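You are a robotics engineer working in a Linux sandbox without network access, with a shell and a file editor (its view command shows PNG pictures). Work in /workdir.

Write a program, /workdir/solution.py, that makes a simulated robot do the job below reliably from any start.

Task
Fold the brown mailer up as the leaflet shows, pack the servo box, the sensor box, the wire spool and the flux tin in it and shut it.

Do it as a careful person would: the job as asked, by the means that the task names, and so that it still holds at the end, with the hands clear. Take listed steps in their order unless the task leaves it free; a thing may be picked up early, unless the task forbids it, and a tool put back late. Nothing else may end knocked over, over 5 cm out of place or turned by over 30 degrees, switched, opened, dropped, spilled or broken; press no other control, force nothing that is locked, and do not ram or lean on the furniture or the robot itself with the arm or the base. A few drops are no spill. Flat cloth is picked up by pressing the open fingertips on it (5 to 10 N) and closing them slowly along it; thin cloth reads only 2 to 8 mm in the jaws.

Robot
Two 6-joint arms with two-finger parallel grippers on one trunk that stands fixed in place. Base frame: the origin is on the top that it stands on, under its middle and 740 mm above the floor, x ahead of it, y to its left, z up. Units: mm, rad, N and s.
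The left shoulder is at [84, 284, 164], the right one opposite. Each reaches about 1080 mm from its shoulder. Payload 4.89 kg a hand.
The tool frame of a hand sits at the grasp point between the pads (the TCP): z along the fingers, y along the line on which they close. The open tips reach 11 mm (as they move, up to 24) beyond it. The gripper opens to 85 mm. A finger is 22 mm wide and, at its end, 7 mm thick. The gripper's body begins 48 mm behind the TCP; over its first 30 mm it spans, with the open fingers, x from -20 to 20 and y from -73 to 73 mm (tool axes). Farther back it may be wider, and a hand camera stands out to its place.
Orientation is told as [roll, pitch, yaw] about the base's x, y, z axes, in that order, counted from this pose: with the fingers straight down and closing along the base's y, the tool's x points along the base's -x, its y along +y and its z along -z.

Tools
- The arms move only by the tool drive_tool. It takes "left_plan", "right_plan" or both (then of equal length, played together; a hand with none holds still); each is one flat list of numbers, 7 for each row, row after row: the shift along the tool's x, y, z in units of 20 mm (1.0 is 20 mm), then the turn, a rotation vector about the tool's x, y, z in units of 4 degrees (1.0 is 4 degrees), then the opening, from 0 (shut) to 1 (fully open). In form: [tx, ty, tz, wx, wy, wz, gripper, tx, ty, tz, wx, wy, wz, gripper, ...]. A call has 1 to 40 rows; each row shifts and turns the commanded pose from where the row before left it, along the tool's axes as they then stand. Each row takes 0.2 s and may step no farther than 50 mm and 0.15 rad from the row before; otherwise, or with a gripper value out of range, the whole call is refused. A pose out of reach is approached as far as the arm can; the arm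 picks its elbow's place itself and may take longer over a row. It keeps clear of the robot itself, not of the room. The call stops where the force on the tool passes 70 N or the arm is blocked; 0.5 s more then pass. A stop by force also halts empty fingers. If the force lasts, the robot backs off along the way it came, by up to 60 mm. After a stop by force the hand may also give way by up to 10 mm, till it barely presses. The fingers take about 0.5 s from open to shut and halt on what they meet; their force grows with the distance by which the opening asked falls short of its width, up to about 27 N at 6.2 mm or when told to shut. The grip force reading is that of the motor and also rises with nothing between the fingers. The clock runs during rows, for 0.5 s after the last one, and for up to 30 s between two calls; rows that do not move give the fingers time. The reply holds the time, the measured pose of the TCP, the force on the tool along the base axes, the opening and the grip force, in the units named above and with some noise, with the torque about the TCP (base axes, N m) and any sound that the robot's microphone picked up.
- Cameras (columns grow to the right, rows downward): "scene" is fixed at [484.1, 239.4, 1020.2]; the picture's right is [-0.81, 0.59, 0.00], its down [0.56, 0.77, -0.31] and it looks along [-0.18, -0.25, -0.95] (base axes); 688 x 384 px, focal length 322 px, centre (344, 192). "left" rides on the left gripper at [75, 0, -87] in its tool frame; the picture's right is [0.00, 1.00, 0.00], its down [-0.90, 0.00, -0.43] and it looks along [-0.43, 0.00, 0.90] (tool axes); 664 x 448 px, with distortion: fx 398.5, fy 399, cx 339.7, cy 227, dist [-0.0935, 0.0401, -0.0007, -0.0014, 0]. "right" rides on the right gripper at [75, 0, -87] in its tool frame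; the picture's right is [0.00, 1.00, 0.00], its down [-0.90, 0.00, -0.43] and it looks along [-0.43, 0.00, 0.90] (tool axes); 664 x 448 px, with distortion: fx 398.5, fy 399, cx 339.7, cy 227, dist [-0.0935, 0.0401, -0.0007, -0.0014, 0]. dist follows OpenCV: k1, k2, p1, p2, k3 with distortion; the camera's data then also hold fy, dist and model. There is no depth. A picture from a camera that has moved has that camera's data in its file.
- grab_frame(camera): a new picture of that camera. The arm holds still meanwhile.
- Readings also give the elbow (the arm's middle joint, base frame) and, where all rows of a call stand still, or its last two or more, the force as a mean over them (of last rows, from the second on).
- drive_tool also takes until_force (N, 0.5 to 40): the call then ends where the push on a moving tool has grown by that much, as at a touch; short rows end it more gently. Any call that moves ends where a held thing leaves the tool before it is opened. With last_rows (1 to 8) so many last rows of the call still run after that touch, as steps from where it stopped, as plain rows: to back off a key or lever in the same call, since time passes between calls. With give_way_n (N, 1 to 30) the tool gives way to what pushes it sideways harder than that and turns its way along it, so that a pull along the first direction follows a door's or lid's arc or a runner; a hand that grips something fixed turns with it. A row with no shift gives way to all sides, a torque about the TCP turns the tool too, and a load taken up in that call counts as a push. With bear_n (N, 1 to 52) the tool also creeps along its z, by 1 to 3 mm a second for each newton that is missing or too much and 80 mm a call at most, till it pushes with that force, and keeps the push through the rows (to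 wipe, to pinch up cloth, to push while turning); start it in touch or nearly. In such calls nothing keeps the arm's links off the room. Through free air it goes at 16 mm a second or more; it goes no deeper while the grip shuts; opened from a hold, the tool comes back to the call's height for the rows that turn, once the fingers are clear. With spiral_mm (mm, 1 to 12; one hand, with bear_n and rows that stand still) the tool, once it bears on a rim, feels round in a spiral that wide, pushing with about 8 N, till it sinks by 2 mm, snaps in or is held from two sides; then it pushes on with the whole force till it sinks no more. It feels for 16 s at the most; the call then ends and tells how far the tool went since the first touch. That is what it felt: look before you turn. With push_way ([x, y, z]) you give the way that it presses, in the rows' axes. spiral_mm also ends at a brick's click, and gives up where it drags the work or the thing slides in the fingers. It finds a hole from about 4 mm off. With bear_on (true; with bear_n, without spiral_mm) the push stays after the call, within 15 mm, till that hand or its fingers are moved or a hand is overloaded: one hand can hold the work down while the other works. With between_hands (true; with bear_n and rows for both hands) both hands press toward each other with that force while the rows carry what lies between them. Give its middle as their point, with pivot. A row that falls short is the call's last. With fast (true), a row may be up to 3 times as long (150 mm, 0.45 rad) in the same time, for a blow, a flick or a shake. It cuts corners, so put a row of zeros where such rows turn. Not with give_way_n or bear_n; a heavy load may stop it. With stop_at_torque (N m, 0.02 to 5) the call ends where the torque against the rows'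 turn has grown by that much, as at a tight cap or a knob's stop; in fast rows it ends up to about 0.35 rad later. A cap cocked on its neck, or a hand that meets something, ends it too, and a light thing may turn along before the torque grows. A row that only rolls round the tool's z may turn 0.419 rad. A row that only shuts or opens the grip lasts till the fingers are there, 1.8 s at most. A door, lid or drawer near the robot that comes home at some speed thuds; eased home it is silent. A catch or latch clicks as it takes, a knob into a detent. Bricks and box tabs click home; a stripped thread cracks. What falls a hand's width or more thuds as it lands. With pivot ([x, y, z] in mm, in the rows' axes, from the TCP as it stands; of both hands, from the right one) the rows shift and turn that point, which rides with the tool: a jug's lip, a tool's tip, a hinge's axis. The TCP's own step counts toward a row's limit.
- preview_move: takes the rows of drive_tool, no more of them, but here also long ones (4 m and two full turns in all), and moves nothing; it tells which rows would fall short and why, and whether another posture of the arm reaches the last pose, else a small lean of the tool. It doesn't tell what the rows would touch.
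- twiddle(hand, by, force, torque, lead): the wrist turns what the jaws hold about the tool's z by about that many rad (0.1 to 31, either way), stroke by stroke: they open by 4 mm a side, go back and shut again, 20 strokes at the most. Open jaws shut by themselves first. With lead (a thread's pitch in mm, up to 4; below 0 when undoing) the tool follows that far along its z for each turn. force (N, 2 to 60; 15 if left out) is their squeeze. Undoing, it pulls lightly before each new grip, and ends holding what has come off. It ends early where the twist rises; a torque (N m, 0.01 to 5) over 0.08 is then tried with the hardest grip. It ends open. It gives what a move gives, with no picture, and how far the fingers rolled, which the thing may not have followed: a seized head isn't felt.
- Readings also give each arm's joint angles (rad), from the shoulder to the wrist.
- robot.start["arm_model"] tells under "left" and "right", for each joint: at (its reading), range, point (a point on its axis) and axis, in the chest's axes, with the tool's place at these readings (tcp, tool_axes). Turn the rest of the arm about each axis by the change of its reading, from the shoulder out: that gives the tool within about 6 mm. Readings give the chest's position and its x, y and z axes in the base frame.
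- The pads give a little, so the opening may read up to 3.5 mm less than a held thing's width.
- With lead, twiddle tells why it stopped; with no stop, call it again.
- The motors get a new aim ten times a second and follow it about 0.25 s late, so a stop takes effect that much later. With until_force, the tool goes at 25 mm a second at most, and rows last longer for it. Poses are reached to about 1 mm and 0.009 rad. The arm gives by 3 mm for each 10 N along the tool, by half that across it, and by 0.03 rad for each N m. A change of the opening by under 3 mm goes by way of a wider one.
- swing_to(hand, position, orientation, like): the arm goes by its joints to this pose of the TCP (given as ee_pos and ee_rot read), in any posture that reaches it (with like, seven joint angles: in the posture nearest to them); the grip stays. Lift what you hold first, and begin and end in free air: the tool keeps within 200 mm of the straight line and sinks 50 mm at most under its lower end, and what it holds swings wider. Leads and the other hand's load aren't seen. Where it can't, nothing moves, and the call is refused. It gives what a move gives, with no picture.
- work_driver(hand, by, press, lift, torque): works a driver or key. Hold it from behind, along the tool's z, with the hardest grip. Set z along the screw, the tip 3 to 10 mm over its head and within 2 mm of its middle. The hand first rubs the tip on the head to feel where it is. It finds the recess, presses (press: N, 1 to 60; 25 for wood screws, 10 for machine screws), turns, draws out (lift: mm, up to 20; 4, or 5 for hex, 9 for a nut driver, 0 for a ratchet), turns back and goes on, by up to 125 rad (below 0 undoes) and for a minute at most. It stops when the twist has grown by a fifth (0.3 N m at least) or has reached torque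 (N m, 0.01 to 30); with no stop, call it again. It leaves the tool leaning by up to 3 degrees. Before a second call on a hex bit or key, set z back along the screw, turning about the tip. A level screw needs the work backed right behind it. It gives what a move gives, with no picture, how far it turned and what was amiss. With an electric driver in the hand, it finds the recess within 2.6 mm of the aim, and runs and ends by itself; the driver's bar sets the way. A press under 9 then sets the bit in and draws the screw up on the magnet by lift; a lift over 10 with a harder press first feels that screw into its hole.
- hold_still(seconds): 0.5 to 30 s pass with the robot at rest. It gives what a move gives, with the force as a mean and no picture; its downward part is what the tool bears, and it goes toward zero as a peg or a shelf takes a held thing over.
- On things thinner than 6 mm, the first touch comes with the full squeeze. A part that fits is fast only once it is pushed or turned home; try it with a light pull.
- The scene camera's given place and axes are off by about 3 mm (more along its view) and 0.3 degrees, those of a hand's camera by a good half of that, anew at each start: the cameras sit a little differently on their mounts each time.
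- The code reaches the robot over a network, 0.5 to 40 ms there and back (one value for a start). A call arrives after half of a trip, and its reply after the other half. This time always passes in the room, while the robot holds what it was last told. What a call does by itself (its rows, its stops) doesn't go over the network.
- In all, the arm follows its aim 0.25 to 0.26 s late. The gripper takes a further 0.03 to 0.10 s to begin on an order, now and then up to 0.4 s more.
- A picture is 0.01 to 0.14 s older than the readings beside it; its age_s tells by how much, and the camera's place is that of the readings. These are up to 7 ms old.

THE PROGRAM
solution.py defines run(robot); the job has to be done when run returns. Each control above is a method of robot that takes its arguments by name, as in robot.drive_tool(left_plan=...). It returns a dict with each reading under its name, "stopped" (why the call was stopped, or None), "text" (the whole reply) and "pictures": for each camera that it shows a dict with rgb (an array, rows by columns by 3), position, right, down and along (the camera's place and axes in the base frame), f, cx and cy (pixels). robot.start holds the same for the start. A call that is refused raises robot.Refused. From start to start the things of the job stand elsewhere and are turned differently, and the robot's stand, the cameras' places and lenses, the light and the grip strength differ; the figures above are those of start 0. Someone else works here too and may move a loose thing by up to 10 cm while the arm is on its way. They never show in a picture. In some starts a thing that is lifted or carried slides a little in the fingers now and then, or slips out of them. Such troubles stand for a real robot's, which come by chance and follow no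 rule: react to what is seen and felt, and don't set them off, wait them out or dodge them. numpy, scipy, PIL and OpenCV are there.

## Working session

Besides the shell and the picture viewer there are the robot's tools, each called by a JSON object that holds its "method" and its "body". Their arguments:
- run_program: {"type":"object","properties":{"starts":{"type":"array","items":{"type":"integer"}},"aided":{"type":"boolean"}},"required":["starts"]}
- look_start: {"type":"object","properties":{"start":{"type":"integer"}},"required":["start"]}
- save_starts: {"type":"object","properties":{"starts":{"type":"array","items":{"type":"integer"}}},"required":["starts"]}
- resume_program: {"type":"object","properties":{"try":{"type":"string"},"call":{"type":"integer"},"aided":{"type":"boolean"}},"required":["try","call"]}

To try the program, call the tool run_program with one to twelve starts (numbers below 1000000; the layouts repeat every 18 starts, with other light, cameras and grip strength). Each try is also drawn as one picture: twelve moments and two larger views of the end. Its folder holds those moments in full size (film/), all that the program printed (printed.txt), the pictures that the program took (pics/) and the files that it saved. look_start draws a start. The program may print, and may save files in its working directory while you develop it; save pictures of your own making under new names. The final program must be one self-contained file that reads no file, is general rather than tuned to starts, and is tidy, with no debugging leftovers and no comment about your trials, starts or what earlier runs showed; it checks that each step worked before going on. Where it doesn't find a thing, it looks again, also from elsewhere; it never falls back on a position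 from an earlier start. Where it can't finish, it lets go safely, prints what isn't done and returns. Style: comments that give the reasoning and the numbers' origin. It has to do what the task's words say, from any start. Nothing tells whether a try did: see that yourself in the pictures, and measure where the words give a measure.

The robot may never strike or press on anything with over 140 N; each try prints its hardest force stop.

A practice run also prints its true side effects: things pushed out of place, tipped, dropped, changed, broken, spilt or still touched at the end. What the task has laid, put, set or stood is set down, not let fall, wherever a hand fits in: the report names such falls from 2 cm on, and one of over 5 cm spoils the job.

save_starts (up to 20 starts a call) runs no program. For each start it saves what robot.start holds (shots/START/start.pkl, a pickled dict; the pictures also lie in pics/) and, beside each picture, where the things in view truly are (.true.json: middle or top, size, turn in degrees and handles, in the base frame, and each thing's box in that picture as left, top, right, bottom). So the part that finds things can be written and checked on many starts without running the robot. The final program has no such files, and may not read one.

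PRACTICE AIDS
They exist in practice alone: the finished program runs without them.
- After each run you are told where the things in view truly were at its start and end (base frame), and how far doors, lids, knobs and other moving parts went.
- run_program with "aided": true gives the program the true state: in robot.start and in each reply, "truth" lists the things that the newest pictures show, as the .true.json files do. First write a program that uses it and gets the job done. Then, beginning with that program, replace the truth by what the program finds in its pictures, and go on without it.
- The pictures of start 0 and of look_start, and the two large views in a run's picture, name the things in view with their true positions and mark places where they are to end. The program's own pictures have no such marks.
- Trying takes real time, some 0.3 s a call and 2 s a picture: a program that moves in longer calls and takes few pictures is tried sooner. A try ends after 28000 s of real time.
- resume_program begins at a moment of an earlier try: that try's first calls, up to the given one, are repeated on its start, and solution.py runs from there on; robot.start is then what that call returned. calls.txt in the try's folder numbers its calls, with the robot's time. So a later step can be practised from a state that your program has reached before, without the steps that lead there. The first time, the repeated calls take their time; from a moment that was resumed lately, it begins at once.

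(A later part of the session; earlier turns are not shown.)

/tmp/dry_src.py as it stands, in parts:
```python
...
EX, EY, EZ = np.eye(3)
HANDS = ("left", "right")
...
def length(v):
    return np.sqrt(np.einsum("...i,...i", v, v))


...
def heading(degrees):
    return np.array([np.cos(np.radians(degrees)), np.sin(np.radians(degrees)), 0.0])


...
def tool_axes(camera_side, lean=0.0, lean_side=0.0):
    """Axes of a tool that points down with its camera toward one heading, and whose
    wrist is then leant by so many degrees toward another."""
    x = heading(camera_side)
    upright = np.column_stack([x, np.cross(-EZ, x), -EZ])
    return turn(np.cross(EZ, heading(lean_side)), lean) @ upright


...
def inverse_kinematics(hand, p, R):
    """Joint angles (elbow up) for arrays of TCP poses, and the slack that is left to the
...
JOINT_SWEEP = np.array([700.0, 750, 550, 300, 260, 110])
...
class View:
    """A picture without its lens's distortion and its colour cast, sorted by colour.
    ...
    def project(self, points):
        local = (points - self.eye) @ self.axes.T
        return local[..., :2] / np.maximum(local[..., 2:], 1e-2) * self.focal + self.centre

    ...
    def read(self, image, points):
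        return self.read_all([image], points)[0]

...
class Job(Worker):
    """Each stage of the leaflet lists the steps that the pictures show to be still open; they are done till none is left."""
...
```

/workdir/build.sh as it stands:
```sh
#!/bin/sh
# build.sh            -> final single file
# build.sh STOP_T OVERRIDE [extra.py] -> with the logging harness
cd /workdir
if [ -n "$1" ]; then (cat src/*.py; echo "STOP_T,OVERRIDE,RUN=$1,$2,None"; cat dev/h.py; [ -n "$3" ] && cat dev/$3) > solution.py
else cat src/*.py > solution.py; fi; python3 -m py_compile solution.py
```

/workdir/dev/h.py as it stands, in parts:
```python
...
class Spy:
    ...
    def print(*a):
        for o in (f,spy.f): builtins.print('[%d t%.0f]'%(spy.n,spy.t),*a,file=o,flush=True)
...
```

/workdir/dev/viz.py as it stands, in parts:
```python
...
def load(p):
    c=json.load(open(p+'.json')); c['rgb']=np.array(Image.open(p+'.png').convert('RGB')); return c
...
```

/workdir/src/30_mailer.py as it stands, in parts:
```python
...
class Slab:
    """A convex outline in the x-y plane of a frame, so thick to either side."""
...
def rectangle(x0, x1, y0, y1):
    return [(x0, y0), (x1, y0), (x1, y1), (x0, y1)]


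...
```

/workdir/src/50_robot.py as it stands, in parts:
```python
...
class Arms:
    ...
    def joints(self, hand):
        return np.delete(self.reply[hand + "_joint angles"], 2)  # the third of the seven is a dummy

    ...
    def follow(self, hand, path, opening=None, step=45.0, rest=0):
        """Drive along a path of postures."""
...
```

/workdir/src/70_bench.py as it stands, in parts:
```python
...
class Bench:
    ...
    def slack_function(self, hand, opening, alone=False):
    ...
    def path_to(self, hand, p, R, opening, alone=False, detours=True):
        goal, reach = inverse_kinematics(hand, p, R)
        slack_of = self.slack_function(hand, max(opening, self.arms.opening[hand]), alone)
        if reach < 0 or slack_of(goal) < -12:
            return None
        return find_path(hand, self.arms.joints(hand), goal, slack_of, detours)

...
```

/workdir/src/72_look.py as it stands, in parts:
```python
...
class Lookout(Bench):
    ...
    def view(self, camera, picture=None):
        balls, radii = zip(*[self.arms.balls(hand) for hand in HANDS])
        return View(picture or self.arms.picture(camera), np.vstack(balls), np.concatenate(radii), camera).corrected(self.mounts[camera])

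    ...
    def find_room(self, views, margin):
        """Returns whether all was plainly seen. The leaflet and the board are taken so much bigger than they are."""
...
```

```bash
cd /workdir && grep "blocked" runs/04[23]_start*/rows.txt | cut -c1-300; grep -h "blocked" runs/04[23]_start*/printed.txt | cut -c1-300; for d in runs/04[23]_start*; do echo $d $(grep -m1 "room " $d/log.txt | cut -c1-260); done
```

```text
runs/042_start1/rows.txt: #3 l t11 [ 55.8 334.3 461.5] F [-0.4  0.3  0.5] w85.3  H [-1.   0.3  0.2] [3.4 6.8] 2  stopped in row 9 (left hand): the arm was blocked; the commanded pose is now the measured one 
runs/043_start11/rows.txt: #415 r t936 [-295.2 -298.6  469.3] F [-0.6 -0.7 -1. ] w36.3  H [0.  1.4 0. ] [0. 0.] 0  stopped in row 8 (right hand): the arm was blocked; the commanded pose is now the measured one 
runs/043_start11/rows.txt: #598 r t1326 [-329.6 -358.9  445.5] F [ 0.5  1.2 -0.2] w36.3  H [-0.2 -0.  -0.5] [0. 0.] 0  stopped in row 14 (right hand): the arm was blocked; the commanded pose is now the measured one 
runs/043_start11/rows.txt:[598 t1326]     LOOK FAILED the right arm did not get through: stopped in row 14 (right hand): the arm was blocked; the commanded pose is now the measured one
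runs/043_start31/rows.txt: #3 l t8 [123.  353.6 432.7] F [-0.5  0.4  0.7] w85.2  H [-0.1 -0.8 -0.4] [-5.5  1.9] 0  stopped in row 6 (left hand): the arm was blocked (forearm on something outside); the commanded pose is now th 
runs/042_start0 [0 t0] room True table [ 0. -70.] 0 leaflet [-194.1 -102.1] 88 [] board [255. 285.] 12 [(array([258., 287.]), 13.0)] blank [305. -85. 75.]
runs/042_start1 [0 t0] room True table [ 220. -100.] 45 leaflet [368.6 48.6] -43 [(array([367., 54.]), -42.0)] board [ 370. -485.] 128 [(array([ 368., -481.]), 127.0)] blank [ 25. -220. -40.]
runs/042_start10 [0 t0] room True table [230. -80.] 45 leaflet [379.7 84.7] -53 [(array([341., 66.]), -41.0)] board [ 445. -425.] 88 [] blank [ 20. -190. -25.]
runs/042_start11 [0 t0] room True table [350. 30.] 0 leaflet [529.6 136.7] -101 [(array([528., 144.]), -100.0)] board [ 255. -310.] 164 [(array([ 254., -313.]), 166.0)] blank [125. 70. -85.]
runs/042_start16 [0 t0] room True table [340. 30.] 0 leaflet [521.6 119.6] -89 [(array([527., 122.]), -86.0)] board [ 265. -385.] 152 [(array([ 264., -382.]), -29.0)] blank [150. -45. -95.]
runs/042_start2 [0 t0] room True table [-10. -50.] 0 leaflet [-186.1 -96.3] 91 [] board [235. 260.] 80 [(array([234., 256.]), -99.0)] blank [ 320. -145. 95.]
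runs/042_start7 [0 t0] room True table [-60. -60.] -0 leaflet [-249.9 -75.4] 80 [] board [120. 250.] 100 [(array([120., 240.]), 99.0)] blank [195. -85. 60.]
runs/042_start9 [0 t0] room True table [-10. -60.] 0 leaflet [-195.1 -96.7] 87 [] board [ 80. 230.] 96 [(array([ 81., 229.]), 97.0)] blank [ 250. -140. 55.]
runs/043_start0 [0 t0] room True table [ 0. -70.] 0 leaflet [-194.1 -102.1] 88 [] board [255. 285.] 12 [(array([258., 287.]), 13.0)] blank [305. -85. 75.]
runs/043_start11 [0 t0] room True table [350. 30.] 0 leaflet [529.6 136.7] -101 [(array([528., 144.]), -100.0)] board [ 255. -310.] 164 [(array([ 254., -313.]), 166.0)] blank [125. 70. -85.]
runs/043_start12 [0 t0] room True table [-20. -80.] 0 leaflet [-184. -125.] 94 [] board [250. 265.] 80 [(array([255., 263.]), -100.0)] blank [ 200. -110. 125.]
runs/043_start2 [0 t0] room True table [-10. -50.] 0 leaflet [-186.1 -96.3] 91 [] board [235. 260.] 80 [(array([234., 256.]), -99.0)] blank [ 320. -145. 95.]
runs/043_start31 [0 t0] room True table [240. -90.] 44 leaflet [409.4 5.6] -58 [(array([402., 15.]), -58.0)] board [ 430. -465.] 80 [] blank [ 65. -215. -40.]
runs/043_start5 [0 t0] room False table [-10. -80.] 0 leaflet [-202. -27.5] 92 [] board [270. 365.] 168 [(array([273., 366.]), -10.0)] blank [295. -85. 60.]
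runs/043_start7 [0 t0] room True table [-60. -60.] -0 leaflet [-249.9 -75.4] 80 [] board [120. 250.] 100 [(array([120., 240.]), 99.0)] blank [195. -85. 60.]
```

```bash
cd /workdir && cat > dev/g1.py <<'EOF'

def RUN(robot):
    b=Job(robot); arms=b.arms
    views=[b.view(c,p) for c,p in robot.start['pictures'].items()]; b.find_room(views,40); rng=np.random.default_rng(0)
    w=b.room.walls[0]; out=w.axes[:,2]; base=np.degrees(np.arctan2(out[1],out[0])); print('wall',w.origin-500*out,base,'other',b.room.walls[1].origin-500*b.room.walls[1].axes[:,2])
    b.room.walls.append(Slab(w.origin-500*out+1100*EZ,np.column_stack([np.cross(EZ,out),-out,EZ]),rectangle(-3000,3000,0,380),500.))
    for d,lean in ((0,75),(35,75),(-35,75),(90,70),(-90,70),(180,70)):
        side=base+d+180; R=tool_axes(side,lean,side); done=False
        P=b.room.table.origin+rng.normal(size=(400,3))*[250,250,60]+380*EZ; opts=[]
        for h in HANDS:
            q,reach=inverse_kinematics(h,P,np.tile(R,(400,1,1))); ok=(reach>0)&(b.slack_function(h,85.)(q)>10)
            opts+=[(length((q[i]-arms.joints(h))*JOINT_SWEEP)+3*((P[i]-w.origin)@heading(base+d)),h,i) for i in np.flatnonzero(ok)]
        for c,h,i in sorted(opts)[:8]:
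            path=b.path_to(h,P[i],R,85.)
            if path:
                try: arms.follow(h,path,rest=2)
                except Trouble as e: print(e)
                v=b.view(h); print(d,h,v.eye,v.axes[2]*100); break
EOF
./build.sh 200 0 g1.py
```

```text
(no output)
```

{"method": "run_program", "body": {"starts": [0,1,11], "aided": true}}

```text
start 0: the program ran to its end; ended at 60 s after 12 calls; force stops 0; side effects: none; picture: runs/044_start0/film.png
truly, at the start (base frame, mm): brown mailer middle [306.0, -88.0, 2.0], turned 73.0 degrees; servo box middle [228.0, 219.0, 17.0], turned 17.0 degrees; brown mailer inside top [302.0, -87.0, 3.0], turned 73.0 degrees; sensor box middle [289.0, 351.0, 17.0], turned 7.0 degrees; wire spool middle [315.0, 239.0, 17.0], turned 13.0 degrees; flux tin middle [201.0, 331.0, 17.0], turned 33.0 degrees; brown mailer right front ear middle [420.0, -3.0, 2.0], turned to -0.0 degrees (shut 90.0, open 0.0); packing board middle [258.0, 287.0, 4.0], turned 13.0 degrees; brown mailer right wall top middle [351.0, 60.0, 2.0], turned to 0.0 degrees (shut 90.0, open 0.0); brown mailer right inner wall middle [361.0, 91.0, 2.0], turned to 0.0 degrees (shut 90.0, open 0.0); brown mailer right outer wall middle [342.0, 29.0, 2.0], turned to -0.0 degrees (shut 90.0, open 0.0); brown mailer front wall middle [387.0, -113.0, 2.0], turned to 0.0 degrees (shut 90.0, open 0.0); brown mailer right back ear middle [259.0, 47.0, 2.0], turned to 0.0 degrees (shut 90.0, open 0.0); brown mailer back wall middle [224.0, -62.0, 2.0], turned to -0.0 degrees (shut 90.0, open 0.0); brown mailer left front ear middle [352.0, -222.0, 2.0], turned to -0.0 degrees (shut 90.0, open 0.0); brown mailer right lid wing middle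 [173.0, 61.0, 2.0], turned to 0.0 degrees (shut 90.0, open 0.0)
truly, at the end (base frame, mm): brown mailer middle [306.0, -88.0, 2.0], turned 73.0 degrees; servo box middle [228.0, 219.0, 17.0], turned 17.0 degrees; brown mailer inside top [302.0, -87.0, 3.0], turned 73.0 degrees; sensor box middle [289.0, 351.0, 17.0], turned 7.0 degrees; wire spool middle [315.0, 239.0, 17.0], turned 13.0 degrees; flux tin middle [201.0, 331.0, 17.0], turned 33.0 degrees; packing board middle [258.0, 287.0, 4.0], turned 13.0 degrees; brown mailer right inner wall middle [361.0, 91.0, 2.0], turned to 0.0 degrees (shut 90.0, open 0.0); brown mailer right wall top middle [351.0, 60.0, 2.0], turned to 0.0 degrees (shut 90.0, open 0.0); brown mailer right back ear middle [259.0, 47.0, 2.0], turned to 0.0 degrees (shut 90.0, open 0.0); brown mailer right outer wall middle [342.0, 29.0, 2.0], turned to -0.0 degrees (shut 90.0, open 0.0); brown mailer right lid wing middle [173.0, 61.0, 2.0], turned to 0.0 degrees (shut 90.0, open 0.0)
truly, parts that move: brown mailer right front ear turns from 90 (shut) to 0 (open) degrees: -0 at the start, -0 to -0 on the way, -0 at the end; brown mailer right wall top turns from 90 (shut) to 0 (open) degrees: 0 at the start, 0 to 0 on the way, 0 at the end; brown mailer right inner wall turns from 90 (shut) to 0 (open) degrees: 0 at the start, 0 to 0 on the way, 0 at the end; brown mailer right outer wall turns from 90 (shut) to 0 (open) degrees: -0 at the start, -0 to -0 on the way, -0 at the end; brown mailer front wall turns from 90 (shut) to 0 (open) degrees: 0 at the start, 0 to 0 on the way, 0 at the end; brown mailer right back ear turns from 90 (shut) to 0 (open) degrees: 0 at the start, 0 to 0 on the way, 0 at the end; brown mailer back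 wall turns from 90 (shut) to 0 (open) degrees: -0 at the start, -0 to -0 on the way, -0 at the end; brown mailer left front ear turns from 90 (shut) to 0 (open) degrees: -0 at the start, -0 to -0 on the way, -0 at the end

start 1: the program ran to its end; ended at 30 s after 11 calls; force stops 0; side effects: none; picture: runs/044_start1/film.png
truly, at the start (base frame, mm): brown mailer middle [32.0, -217.0, 2.0], turned -38.0 degrees; servo box middle [443.0, -481.0, 17.0], turned 131.0 degrees; sensor box middle [297.0, -478.0, 17.0], turned 121.0 degrees; wire spool middle [389.0, -409.0, 17.0], turned 127.0 degrees; flux tin middle [351.0, -550.0, 17.0], turned 147.0 degrees; mailer leaflet middle [367.0, 54.0, 133.0], turned -42.0 degrees; brown mailer tuck flap middle [186.0, -21.0, 2.0], turned to -0.0 degrees (shut 90.0, open 0.0); brown mailer lid middle [136.0, -84.0, 2.0], turned to -0.0 degrees (shut 90.0, open 0.0); packing board middle [368.0, -481.0, 4.0], turned 127.0 degrees
truly, at the end (base frame, mm): brown mailer middle [32.0, -217.0, 2.0], turned -38.0 degrees; sensor box middle [297.0, -478.0, 17.0], turned 121.0 degrees; flux tin middle [351.0, -550.0, 17.0], turned 147.0 degrees; mailer leaflet middle [367.0, 54.0, 133.0], turned -42.0 degrees; packing board middle [368.0, -481.0, 4.0], turned 127.0 degrees; brown mailer right lid wing middle [218.0, -147.0, 2.0], turned to 0.0 degrees (shut 90.0, open 0.0); brown mailer tuck flap middle [186.0, -21.0, 2.0], turned to -0.0 degrees (shut 90.0, open 0.0); brown mailer lid middle [136.0, -84.0, 2.0], turned to -0.0 degrees (shut 90.0, open 0.0); brown mailer right inner wall middle [178.0, -332.0, 2.0], turned to 0.0 degrees (shut 90.0, open 0.0)
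truly, parts that move: brown mailer tuck flap turns from 90 (shut) to 0 (open) degrees: -0 at the start, -0 to -0 on the way, -0 at the end; brown mailer lid turns from 90 (shut) to 0 (open) degrees: -0 at the start, -0 to -0 on the way, -0 at the end; brown mailer right inner wall turns from 90 (shut) to 0 (open) degrees: 0 at the start, 0 to 0 on the way, 0 at the end; brown mailer right lid wing turns from 90 (shut) to 0 (open) degrees: 0 at the start, 0 to 0 on the way, 0 at the end

start 11: the program ran to its end; ended at 36 s after 12 calls; force stops 0; side effects: none; picture: runs/044_start11/film.png
truly, at the start (base frame, mm): brown mailer middle [126.0, 80.0, 2.0], turned -87.0 degrees; servo box middle [312.0, -266.0, 17.0], turned 170.0 degrees; brown mailer inside top [130.0, 81.0, 3.0], turned -87.0 degrees; sensor box middle [197.0, -355.0, 17.0], turned 160.0 degrees; wire spool middle [225.0, -244.0, 17.0], turned 166.0 degrees; flux tin middle [284.0, -377.0, 17.0], turned -174.0 degrees; packing board middle [254.0, -313.0, 4.0], turned 166.0 degrees; brown mailer right lid wing middle [301.0, -14.0, 2.0], turned to 0.0 degrees (shut 90.0, open 0.0); mailer leaflet middle [528.0, 144.0, 133.0], turned -100.0 degrees; brown mailer tuck flap middle [375.0, 93.0, 2.0], turned to -0.0 degrees (shut 90.0, open 0.0); brown mailer lid middle [295.0, 89.0, 2.0], turned to -0.0 degrees (shut 90.0, open 0.0); brown mailer right back ear middle [216.0, -30.0, 2.0], turned to 0.0 degrees (shut 90.0, open 0.0); brown mailer back wall middle [211.0, 85.0, 2.0], turned to -0.0 degrees (shut 90.0, open 0.0); brown mailer right outer wall middle [132.0, -42.0, 2.0], turned to -0.0 degrees (shut 90.0, open 0.0); brown mailer right wall top middle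 [134.0, -74.0, 2.0], turned to 0.0 degrees (shut 90.0, open 0.0); brown mailer left lid wing middle [291.0, 192.0, 2.0], turned to 0.0 degrees (shut 90.0, open 0.0)
truly, at the end (base frame, mm): brown mailer middle [126.0, 80.0, 2.0], turned -87.0 degrees; servo box middle [312.0, -266.0, 17.0], turned 170.0 degrees; brown mailer inside top [130.0, 81.0, 3.0], turned -87.0 degrees; sensor box middle [197.0, -355.0, 17.0], turned 160.0 degrees; wire spool middle [225.0, -244.0, 17.0], turned 166.0 degrees; flux tin middle [284.0, -377.0, 17.0], turned -174.0 degrees; brown mailer back wall middle [211.0, 85.0, 2.0], turned to -0.0 degrees (shut 90.0, open 0.0); brown mailer right back ear middle [216.0, -30.0, 2.0], turned to 0.0 degrees (shut 90.0, open 0.0); brown mailer lid middle [295.0, 89.0, 2.0], turned to -0.0 degrees (shut 90.0, open 0.0); brown mailer right lid wing middle [301.0, -14.0, 2.0], turned to 0.0 degrees (shut 90.0, open 0.0); brown mailer right outer wall middle [132.0, -42.0, 2.0], turned to -0.0 degrees (shut 90.0, open 0.0); brown mailer left back ear middle [204.0, 199.0, 2.0], turned to 0.0 degrees (shut 90.0, open 0.0); brown mailer right wall top middle [134.0, -74.0, 2.0], turned to 0.0 degrees (shut 90.0, open 0.0); brown mailer tuck flap middle [375.0, 93.0, 2.0], turned to -0.0 degrees (shut 90.0, open 0.0); brown mailer left lid wing middle [291.0, 192.0, 2.0], turned to 0.0 degrees (shut 90.0, open 0.0); brown mailer right inner wall middle [135.0, -106.0, 2.0], turned to 0.0 degrees (shut 90.0, open 0.0)
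truly, parts that move: brown mailer right lid wing turns from 90 (shut) to 0 (open) degrees: 0 at the start, 0 to 0 on the way, 0 at the end; brown mailer tuck flap turns from 90 (shut) to 0 (open) degrees: -0 at the start, -0 to -0 on the way, -0 at the end; brown mailer lid turns from 90 (shut) to 0 (open) degrees: -0 at the start, -0 to -0 on the way, -0 at the end; brown mailer right back ear turns from 90 (shut) to 0 (open) degrees: 0 at the start, 0 to 0 on the way, 0 at the end; brown mailer back wall turns from 90 (shut) to 0 (open) degrees: -0 at the start, -0 to -0 on the way, -0 at the end; brown mailer right outer wall turns from 90 (shut) to 0 (open) degrees: -0 at the start, -0 to -0 on the way, -0 at the end; brown mailer right wall top turns from 90 (shut) to 0 (open) degrees: 0 at the start, 0 to 0 on the way, 0 at the end; brown mailer left lid wing turns from 90 (shut) to 0 (open) degrees: 0 at the start, 0 to 0 on the way, 0 at the end
```

```bash
cd /workdir && cat runs/044_start*/log.txt | cut -c1-200; python3 - <<'EOF'
import cv2,glob,numpy as np
ims=[]
for s in (0,1,11):
    fs=sorted(f for f in glob.glob('/workdir/runs/044_start%d/pics/*.png'%s) if '/000_' not in f)
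    for f in fs:
        i=cv2.resize(cv2.imread(f),(400,270)); cv2.putText(i,'%d %s'%(s,f.split('/')[-1]),(5,18),0,0.6,(0,255,255),2); ims.append(i)
ims+=[ims[0]*0]*(-len(ims)%4)
cv2.imwrite('/tmp/s.png',np.vstack([np.hstack(ims[i:i+4]) for i in range(0,len(ims),4)]))
EOF
```

```text
[0 t0]     room True table [  0. -70.] 0 leaflet [-194.1 -102.1] 88 [] board [255. 285.] 12 [(array([258., 287.]), 13.0)] blank [305. -85.  75.]
[0 t0] wall [-425.   -73.7    0. ] -179.5 other [ -5.2 530.    0. ]
[2 t10] 0 right [300.8 141.4 336. ] [-98.4  -0.8  17.9]
[5 t22] 35 right [ 496.  -517.2  327.4] [-79.9 -57.2  18.4]
[7 t26] -35 right [ 133.  -653.9  340.9] [-80.9  55.8  18.5]
[9 t49] -90 right [-101.6 -655.5  265.6] [-0.8 99.6  9.4]
[12 t60] 180 right [ 227.4 -624.9  327. ] [99.5  0.8  9.7]
[12 t60] END cpu 27 real 109 6641 2
[0 t0]     room True table [ 220. -100.] 45 leaflet [368.6  48.6] -43 [(array([367.,  54.]), -42.0)] board [ 370. -485.] 128 [(array([ 368., -481.]), 127.0)] blank [  25. -220.  -40.]
[0 t0] wall [520.5 200.5   0. ] 45.00000000000001 other [ 644.3 -524.3    0. ]
[2 t8] 0 right [ 342.6 -497.7  213.3] [69.6 69.5 18. ]
[4 t10] 35 right [ 395.1 -479.3  278. ] [17.  96.9 18. ]
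[6 t13] -35 right [ 198.3 -632.3  425.5] [96.9 17.2 17.9]
[9 t25] 90 right [ 139.9 -640.9  397.4] [-70.2  70.7   9.3]
[11 t30] 180 right [ 547.6 -396.1  249.9] [-70.5 -70.3   9.6]
[11 t30] END cpu 7 real 58 6624 2
[0 t0]     room True table [350.  30.] 0 leaflet [529.6 136.7] -101 [(array([528., 144.]), -100.0)] board [ 255. -310.] 164 [(array([ 254., -313.]), 166.0)] blank [125.  70. -85.]
[0 t0] wall [775.   33.7   0. ] 0.5 other [ 355.2 -570.     0. ]
[2 t19] 0 left [-90.  118.7 406.2] [98.3  0.5 18.4]
[4 t21] 35 left [-24.2 169.  321.9] [80.1 57.  18.4]
[6 t25] -35 left [-257.8  315.1  467.8] [ 81.1 -55.6  18.4]
[8 t29] 90 right [ 337.6 -265.4  350.8] [-0.5 99.5  9.8]
[10 t32] -90 left [-403.2  275.7  324.9] [ 30.4 -94.7 -10. ]
[12 t36] 180 right [335.3  49.6 229.5] [-99.6  -1.1   9.2]
[12 t36] END cpu 16 real 75 6637 2
```

View /tmp/s.png

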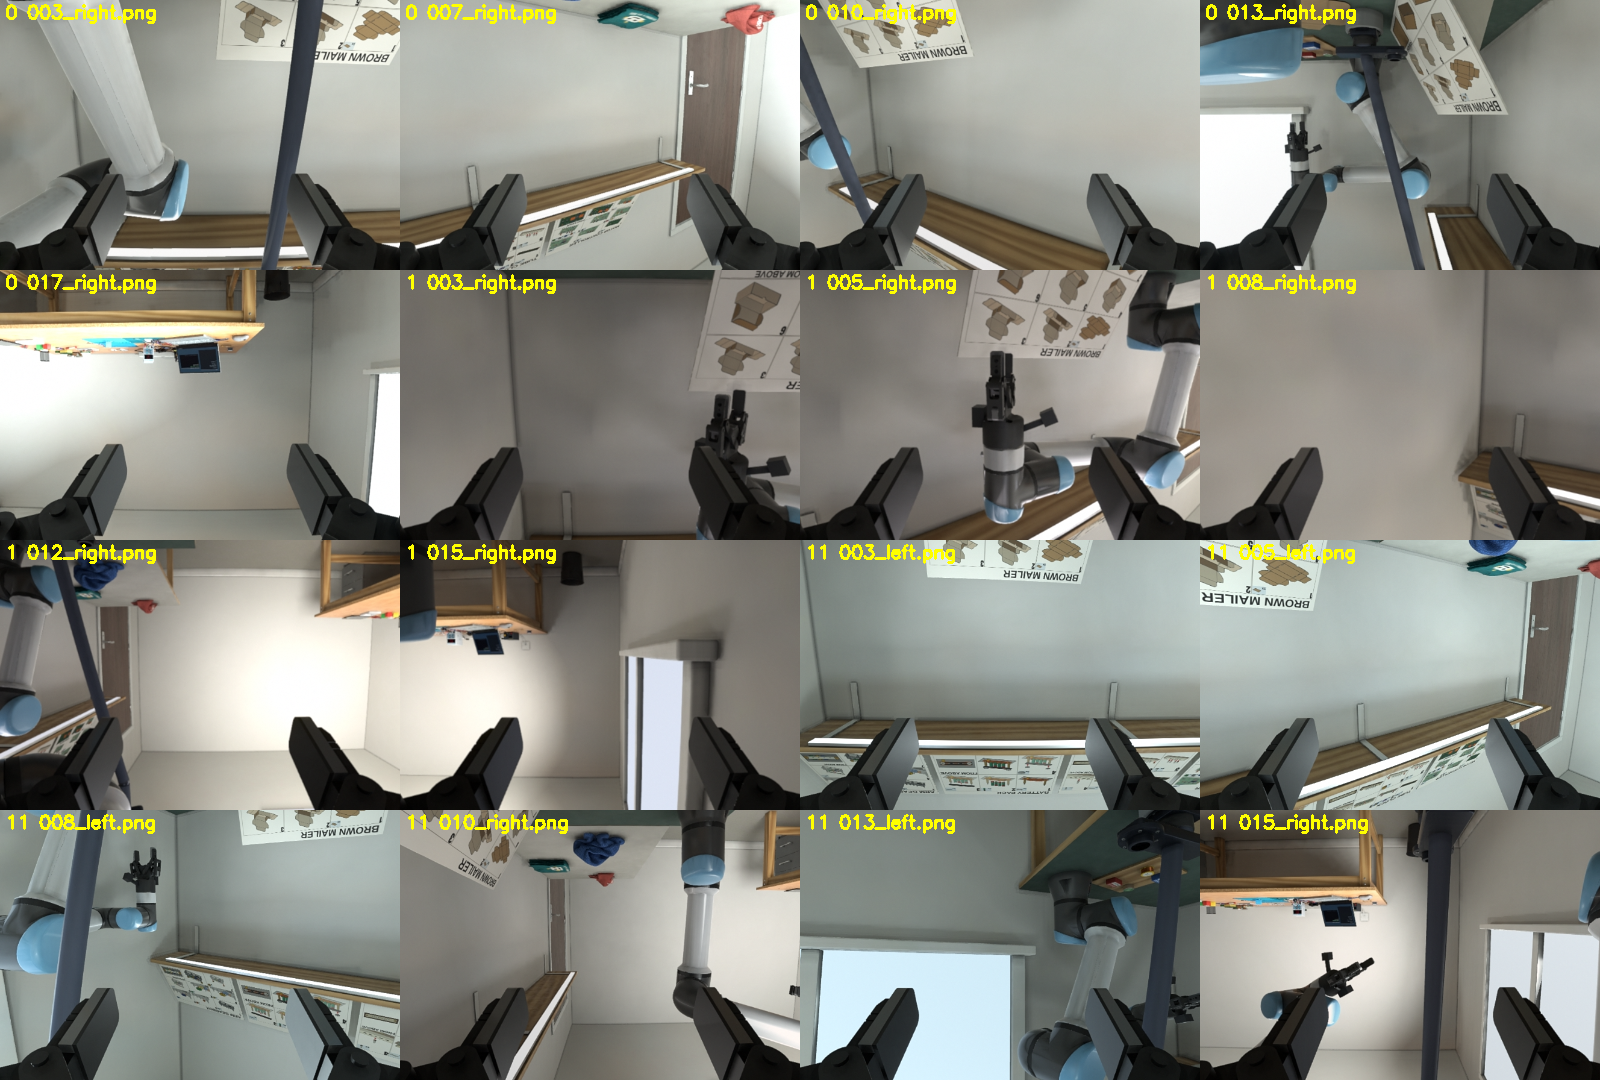

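```bash
cd /workdir && cat > /tmp/b.py <<'EOF'
exec(open('/workdir/dev/rp.py').read())
def ld(s,n):
    f='/workdir/runs/044_start%d/pics/%s'%(s,n); p=json.load(open(f+'.json')); p['rgb']=cv2.imread(f+'.png')[...,::-1]
    v=View(p,np.zeros((1,3))+5000,np.ones(1),'left'); v.rgb=cv2.undistort(np.ascontiguousarray(p['rgb']),np.array([[v.focal[0],0,v.centre[0]],[0,v.focal[1],v.centre[1]],[0,0,1]]),np.array(p['dist'],float)); return v
def line(im,v,a,b,c):
    P=np.linspace(a,b,60); P=P[(P-v.eye)@v.axes[2]>20]
    if len(P)>1: cv2.polylines(im,[np.round(16*v.project(P).clip(-3000,3000)).astype(np.int32)],False,c,1,cv2.LINE_AA,4)
C={0:((420,530),180),1:((365,-810),45),11:((-70,-590),0)}
ims=[]
H,D,B,SH,SD=[float(x) for x in sys.argv[1:6]]
for s,n in ((11,'003_left'),(11,'010_right'),(0,'013_right'),(1,'008_right'),(11,'013_left'),(1,'015_right')):
    v=ld(s,n); im=v.rgb.copy(); c,a=C[s]; u,w=heading(a),heading(a+90); c=np.r_[c,0]
    P=lambda i,j,z:c+i*u+j*w+z*EZ
    line(im,v,P(850,0,H),P(850,2400,H),(255,0,0)); line(im,v,P(850-D,0,H),P(850-D,2400,H),(0,255,0)); line(im,v,P(850,0,B),P(850,2400,B),(0,0,255)); line(im,v,P(850,0,0),P(850,0,1500),(255,255,0))
    line(im,v,P(-1500,0,SH),P(850,0,SH),(255,0,255)); line(im,v,P(-1500,SD,SH),P(850,SD,SH),(0,255,255))
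    for i in (0,200,400): line(im,v,P(i,0,0),P(i,0,1200),(255,128,0))
    ims.append(im[::-1,::-1])
cv2.imwrite('/tmp/s.png',np.vstack([np.hstack(ims[i:i+2]) for i in (0,2,4)])[...,::-1])
EOF
python3 /tmp/b.py 700 240 600 200 40
```

```text
(no output)
```

View /tmp/s.png

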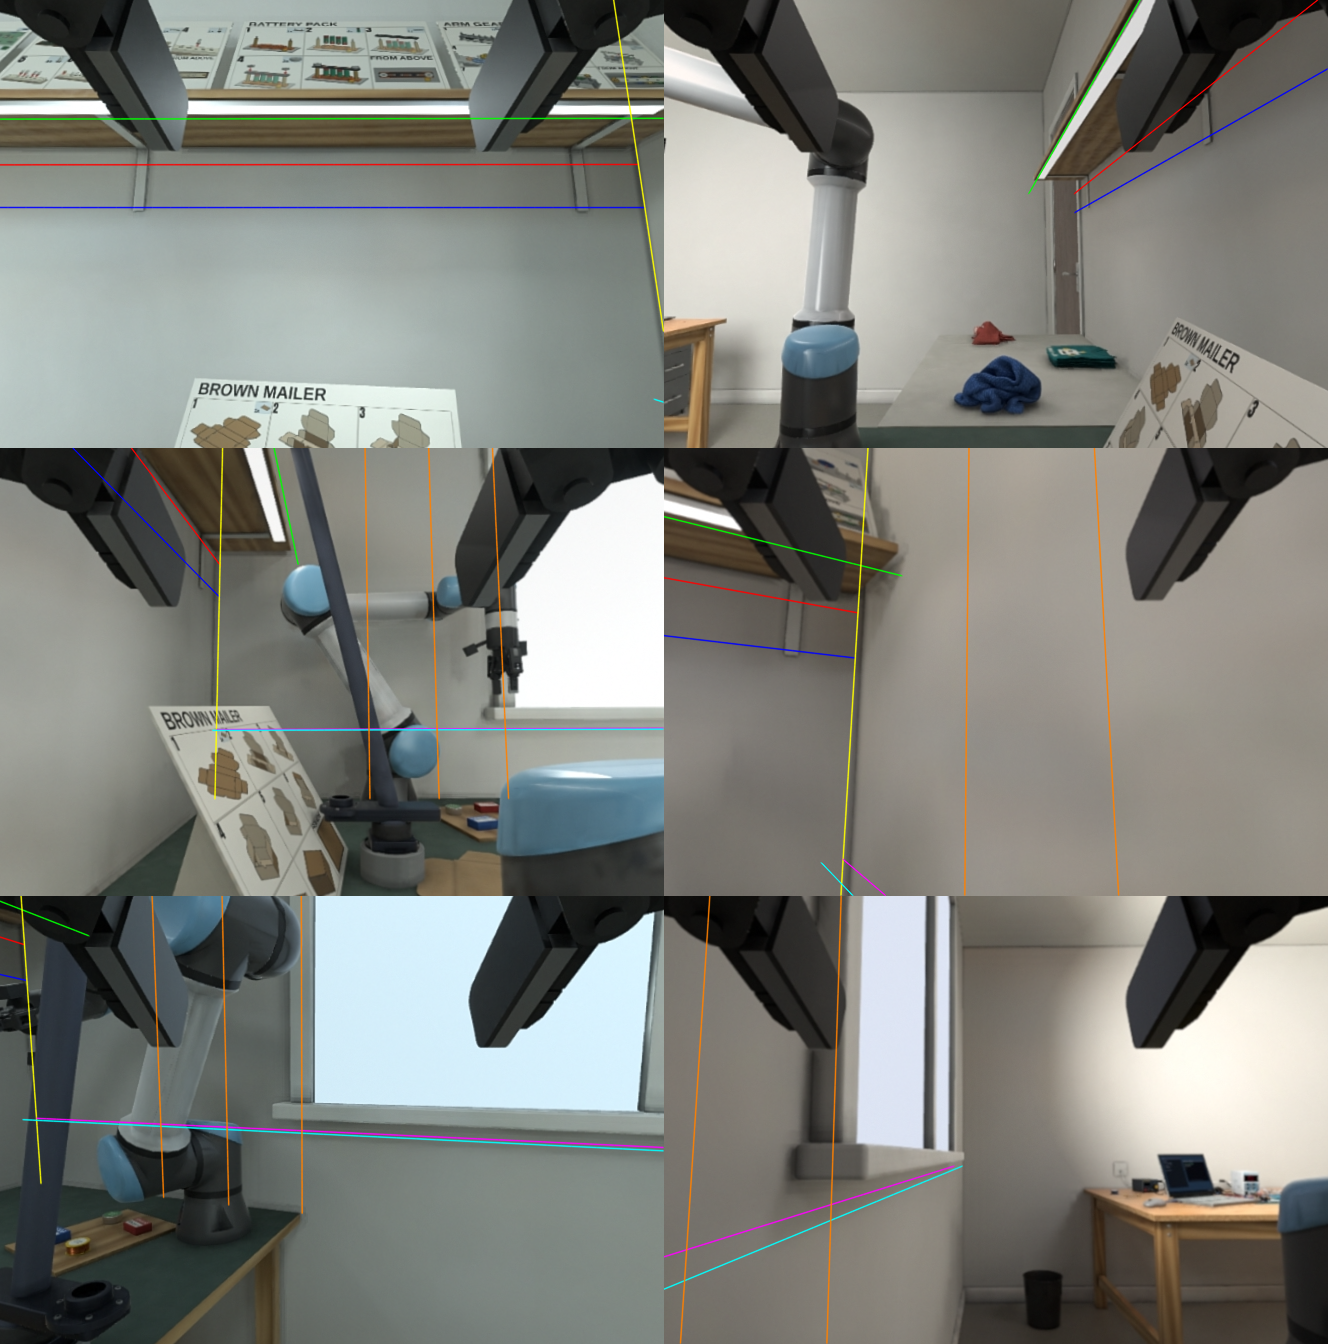

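```bash
cd /workdir && python3 /tmp/b.py 750 250 600 228 55 && python3 - <<'EOF'
import cv2
i=cv2.imread('/tmp/s.png'); import numpy as np
cv2.imwrite('/tmp/s.png',np.vstack([i[:230],i[448:680],i[1040:1240]]))
EOF
sed -n '80,200p' src/54_room.py | head -42
```

```text
        maps.append(cv2.GaussianBlur(((white * on_table - 1.5 * view.green) * view.free).astype(np.float32), (0, 0), 3))

    def score(places, count):
        across, up = np.meshgrid(*[(np.arange(n) + 0.5) / n for n in (count + count // 3, count)])
        face = np.outer(across.ravel() - 0.5, EX) * LEAFLET_WIDTH + np.outer(up.ravel(), LEAFLET_SLOPE) - LEAFLET_FOOT * EY
        points, axes = placed(places, face)
        normals, total = axes @ unit(np.cross(EX, LEAFLET_SLOPE)), 0
        for view, image in zip(views, maps):
            # Each point stands for as much of the table as its piece of the leaflet hides.
            rays = points - view.eye
            area = np.abs(_dot(rays, normals[:, None])) / length(rays) * np.minimum(view.eye[2] / np.maximum(-rays[..., 2], 1), 2) ** 2
            total = total + (view.read(image, points) * area).mean(1)
        return total

    spots = [table.at(x, y)[:2] for x in np.arange(-330, 331, 44) for y in np.arange(-400, 401, 50)]
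    facing = np.degrees(np.arctan2(*table.axes[1::-1, 0])) + 90
    places = np.array([(*spot, facing + side + off) for spot in spots for side in (0, 180) for off in range(-45, 46, 15)])
    starts = places[np.argsort(-score(places, 6))[:4]]
    return max((climb(lambda p: score(p, 18), start, (20, 20, 6)) for start in starts), key=lambda found: found[1])


def brown_map(views, table, height):
    def evidence(view):
        return view.brown - view.green - 0.3 * (1 - view.green - view.brown)
    steps = np.arange(-MAP_REACH, MAP_REACH + 2.5, 5.0)
    near = table.distance(np.stack([*np.meshgrid(steps, steps, indexing="ij"), np.zeros((len(steps),) * 2)], -1)) < 150
    return top_view(views, evidence, 5.0, height) * near


def find_blank(views, table):
    outlines = [panel[3] for panel in PANELS.values()]
    return best_place(brown_map(views, table, CARD), 5.0, outlines, range(0, 360, 5), 15.0)


def find_board(views, table, mailer):
    for slab in mailer.slabs().values():
        views = [view.without(slab.corners()) for view in views]
    return best_place(brown_map(views, table, BOARD_TOP), 5.0, [centred(BOARD)], range(0, 180, 4), 15.0)


def walls_by(table, leaflet, board):
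    """The table stands in a corner of the room: one wall is behind the leaflet, the other at the packing board's end."""
```

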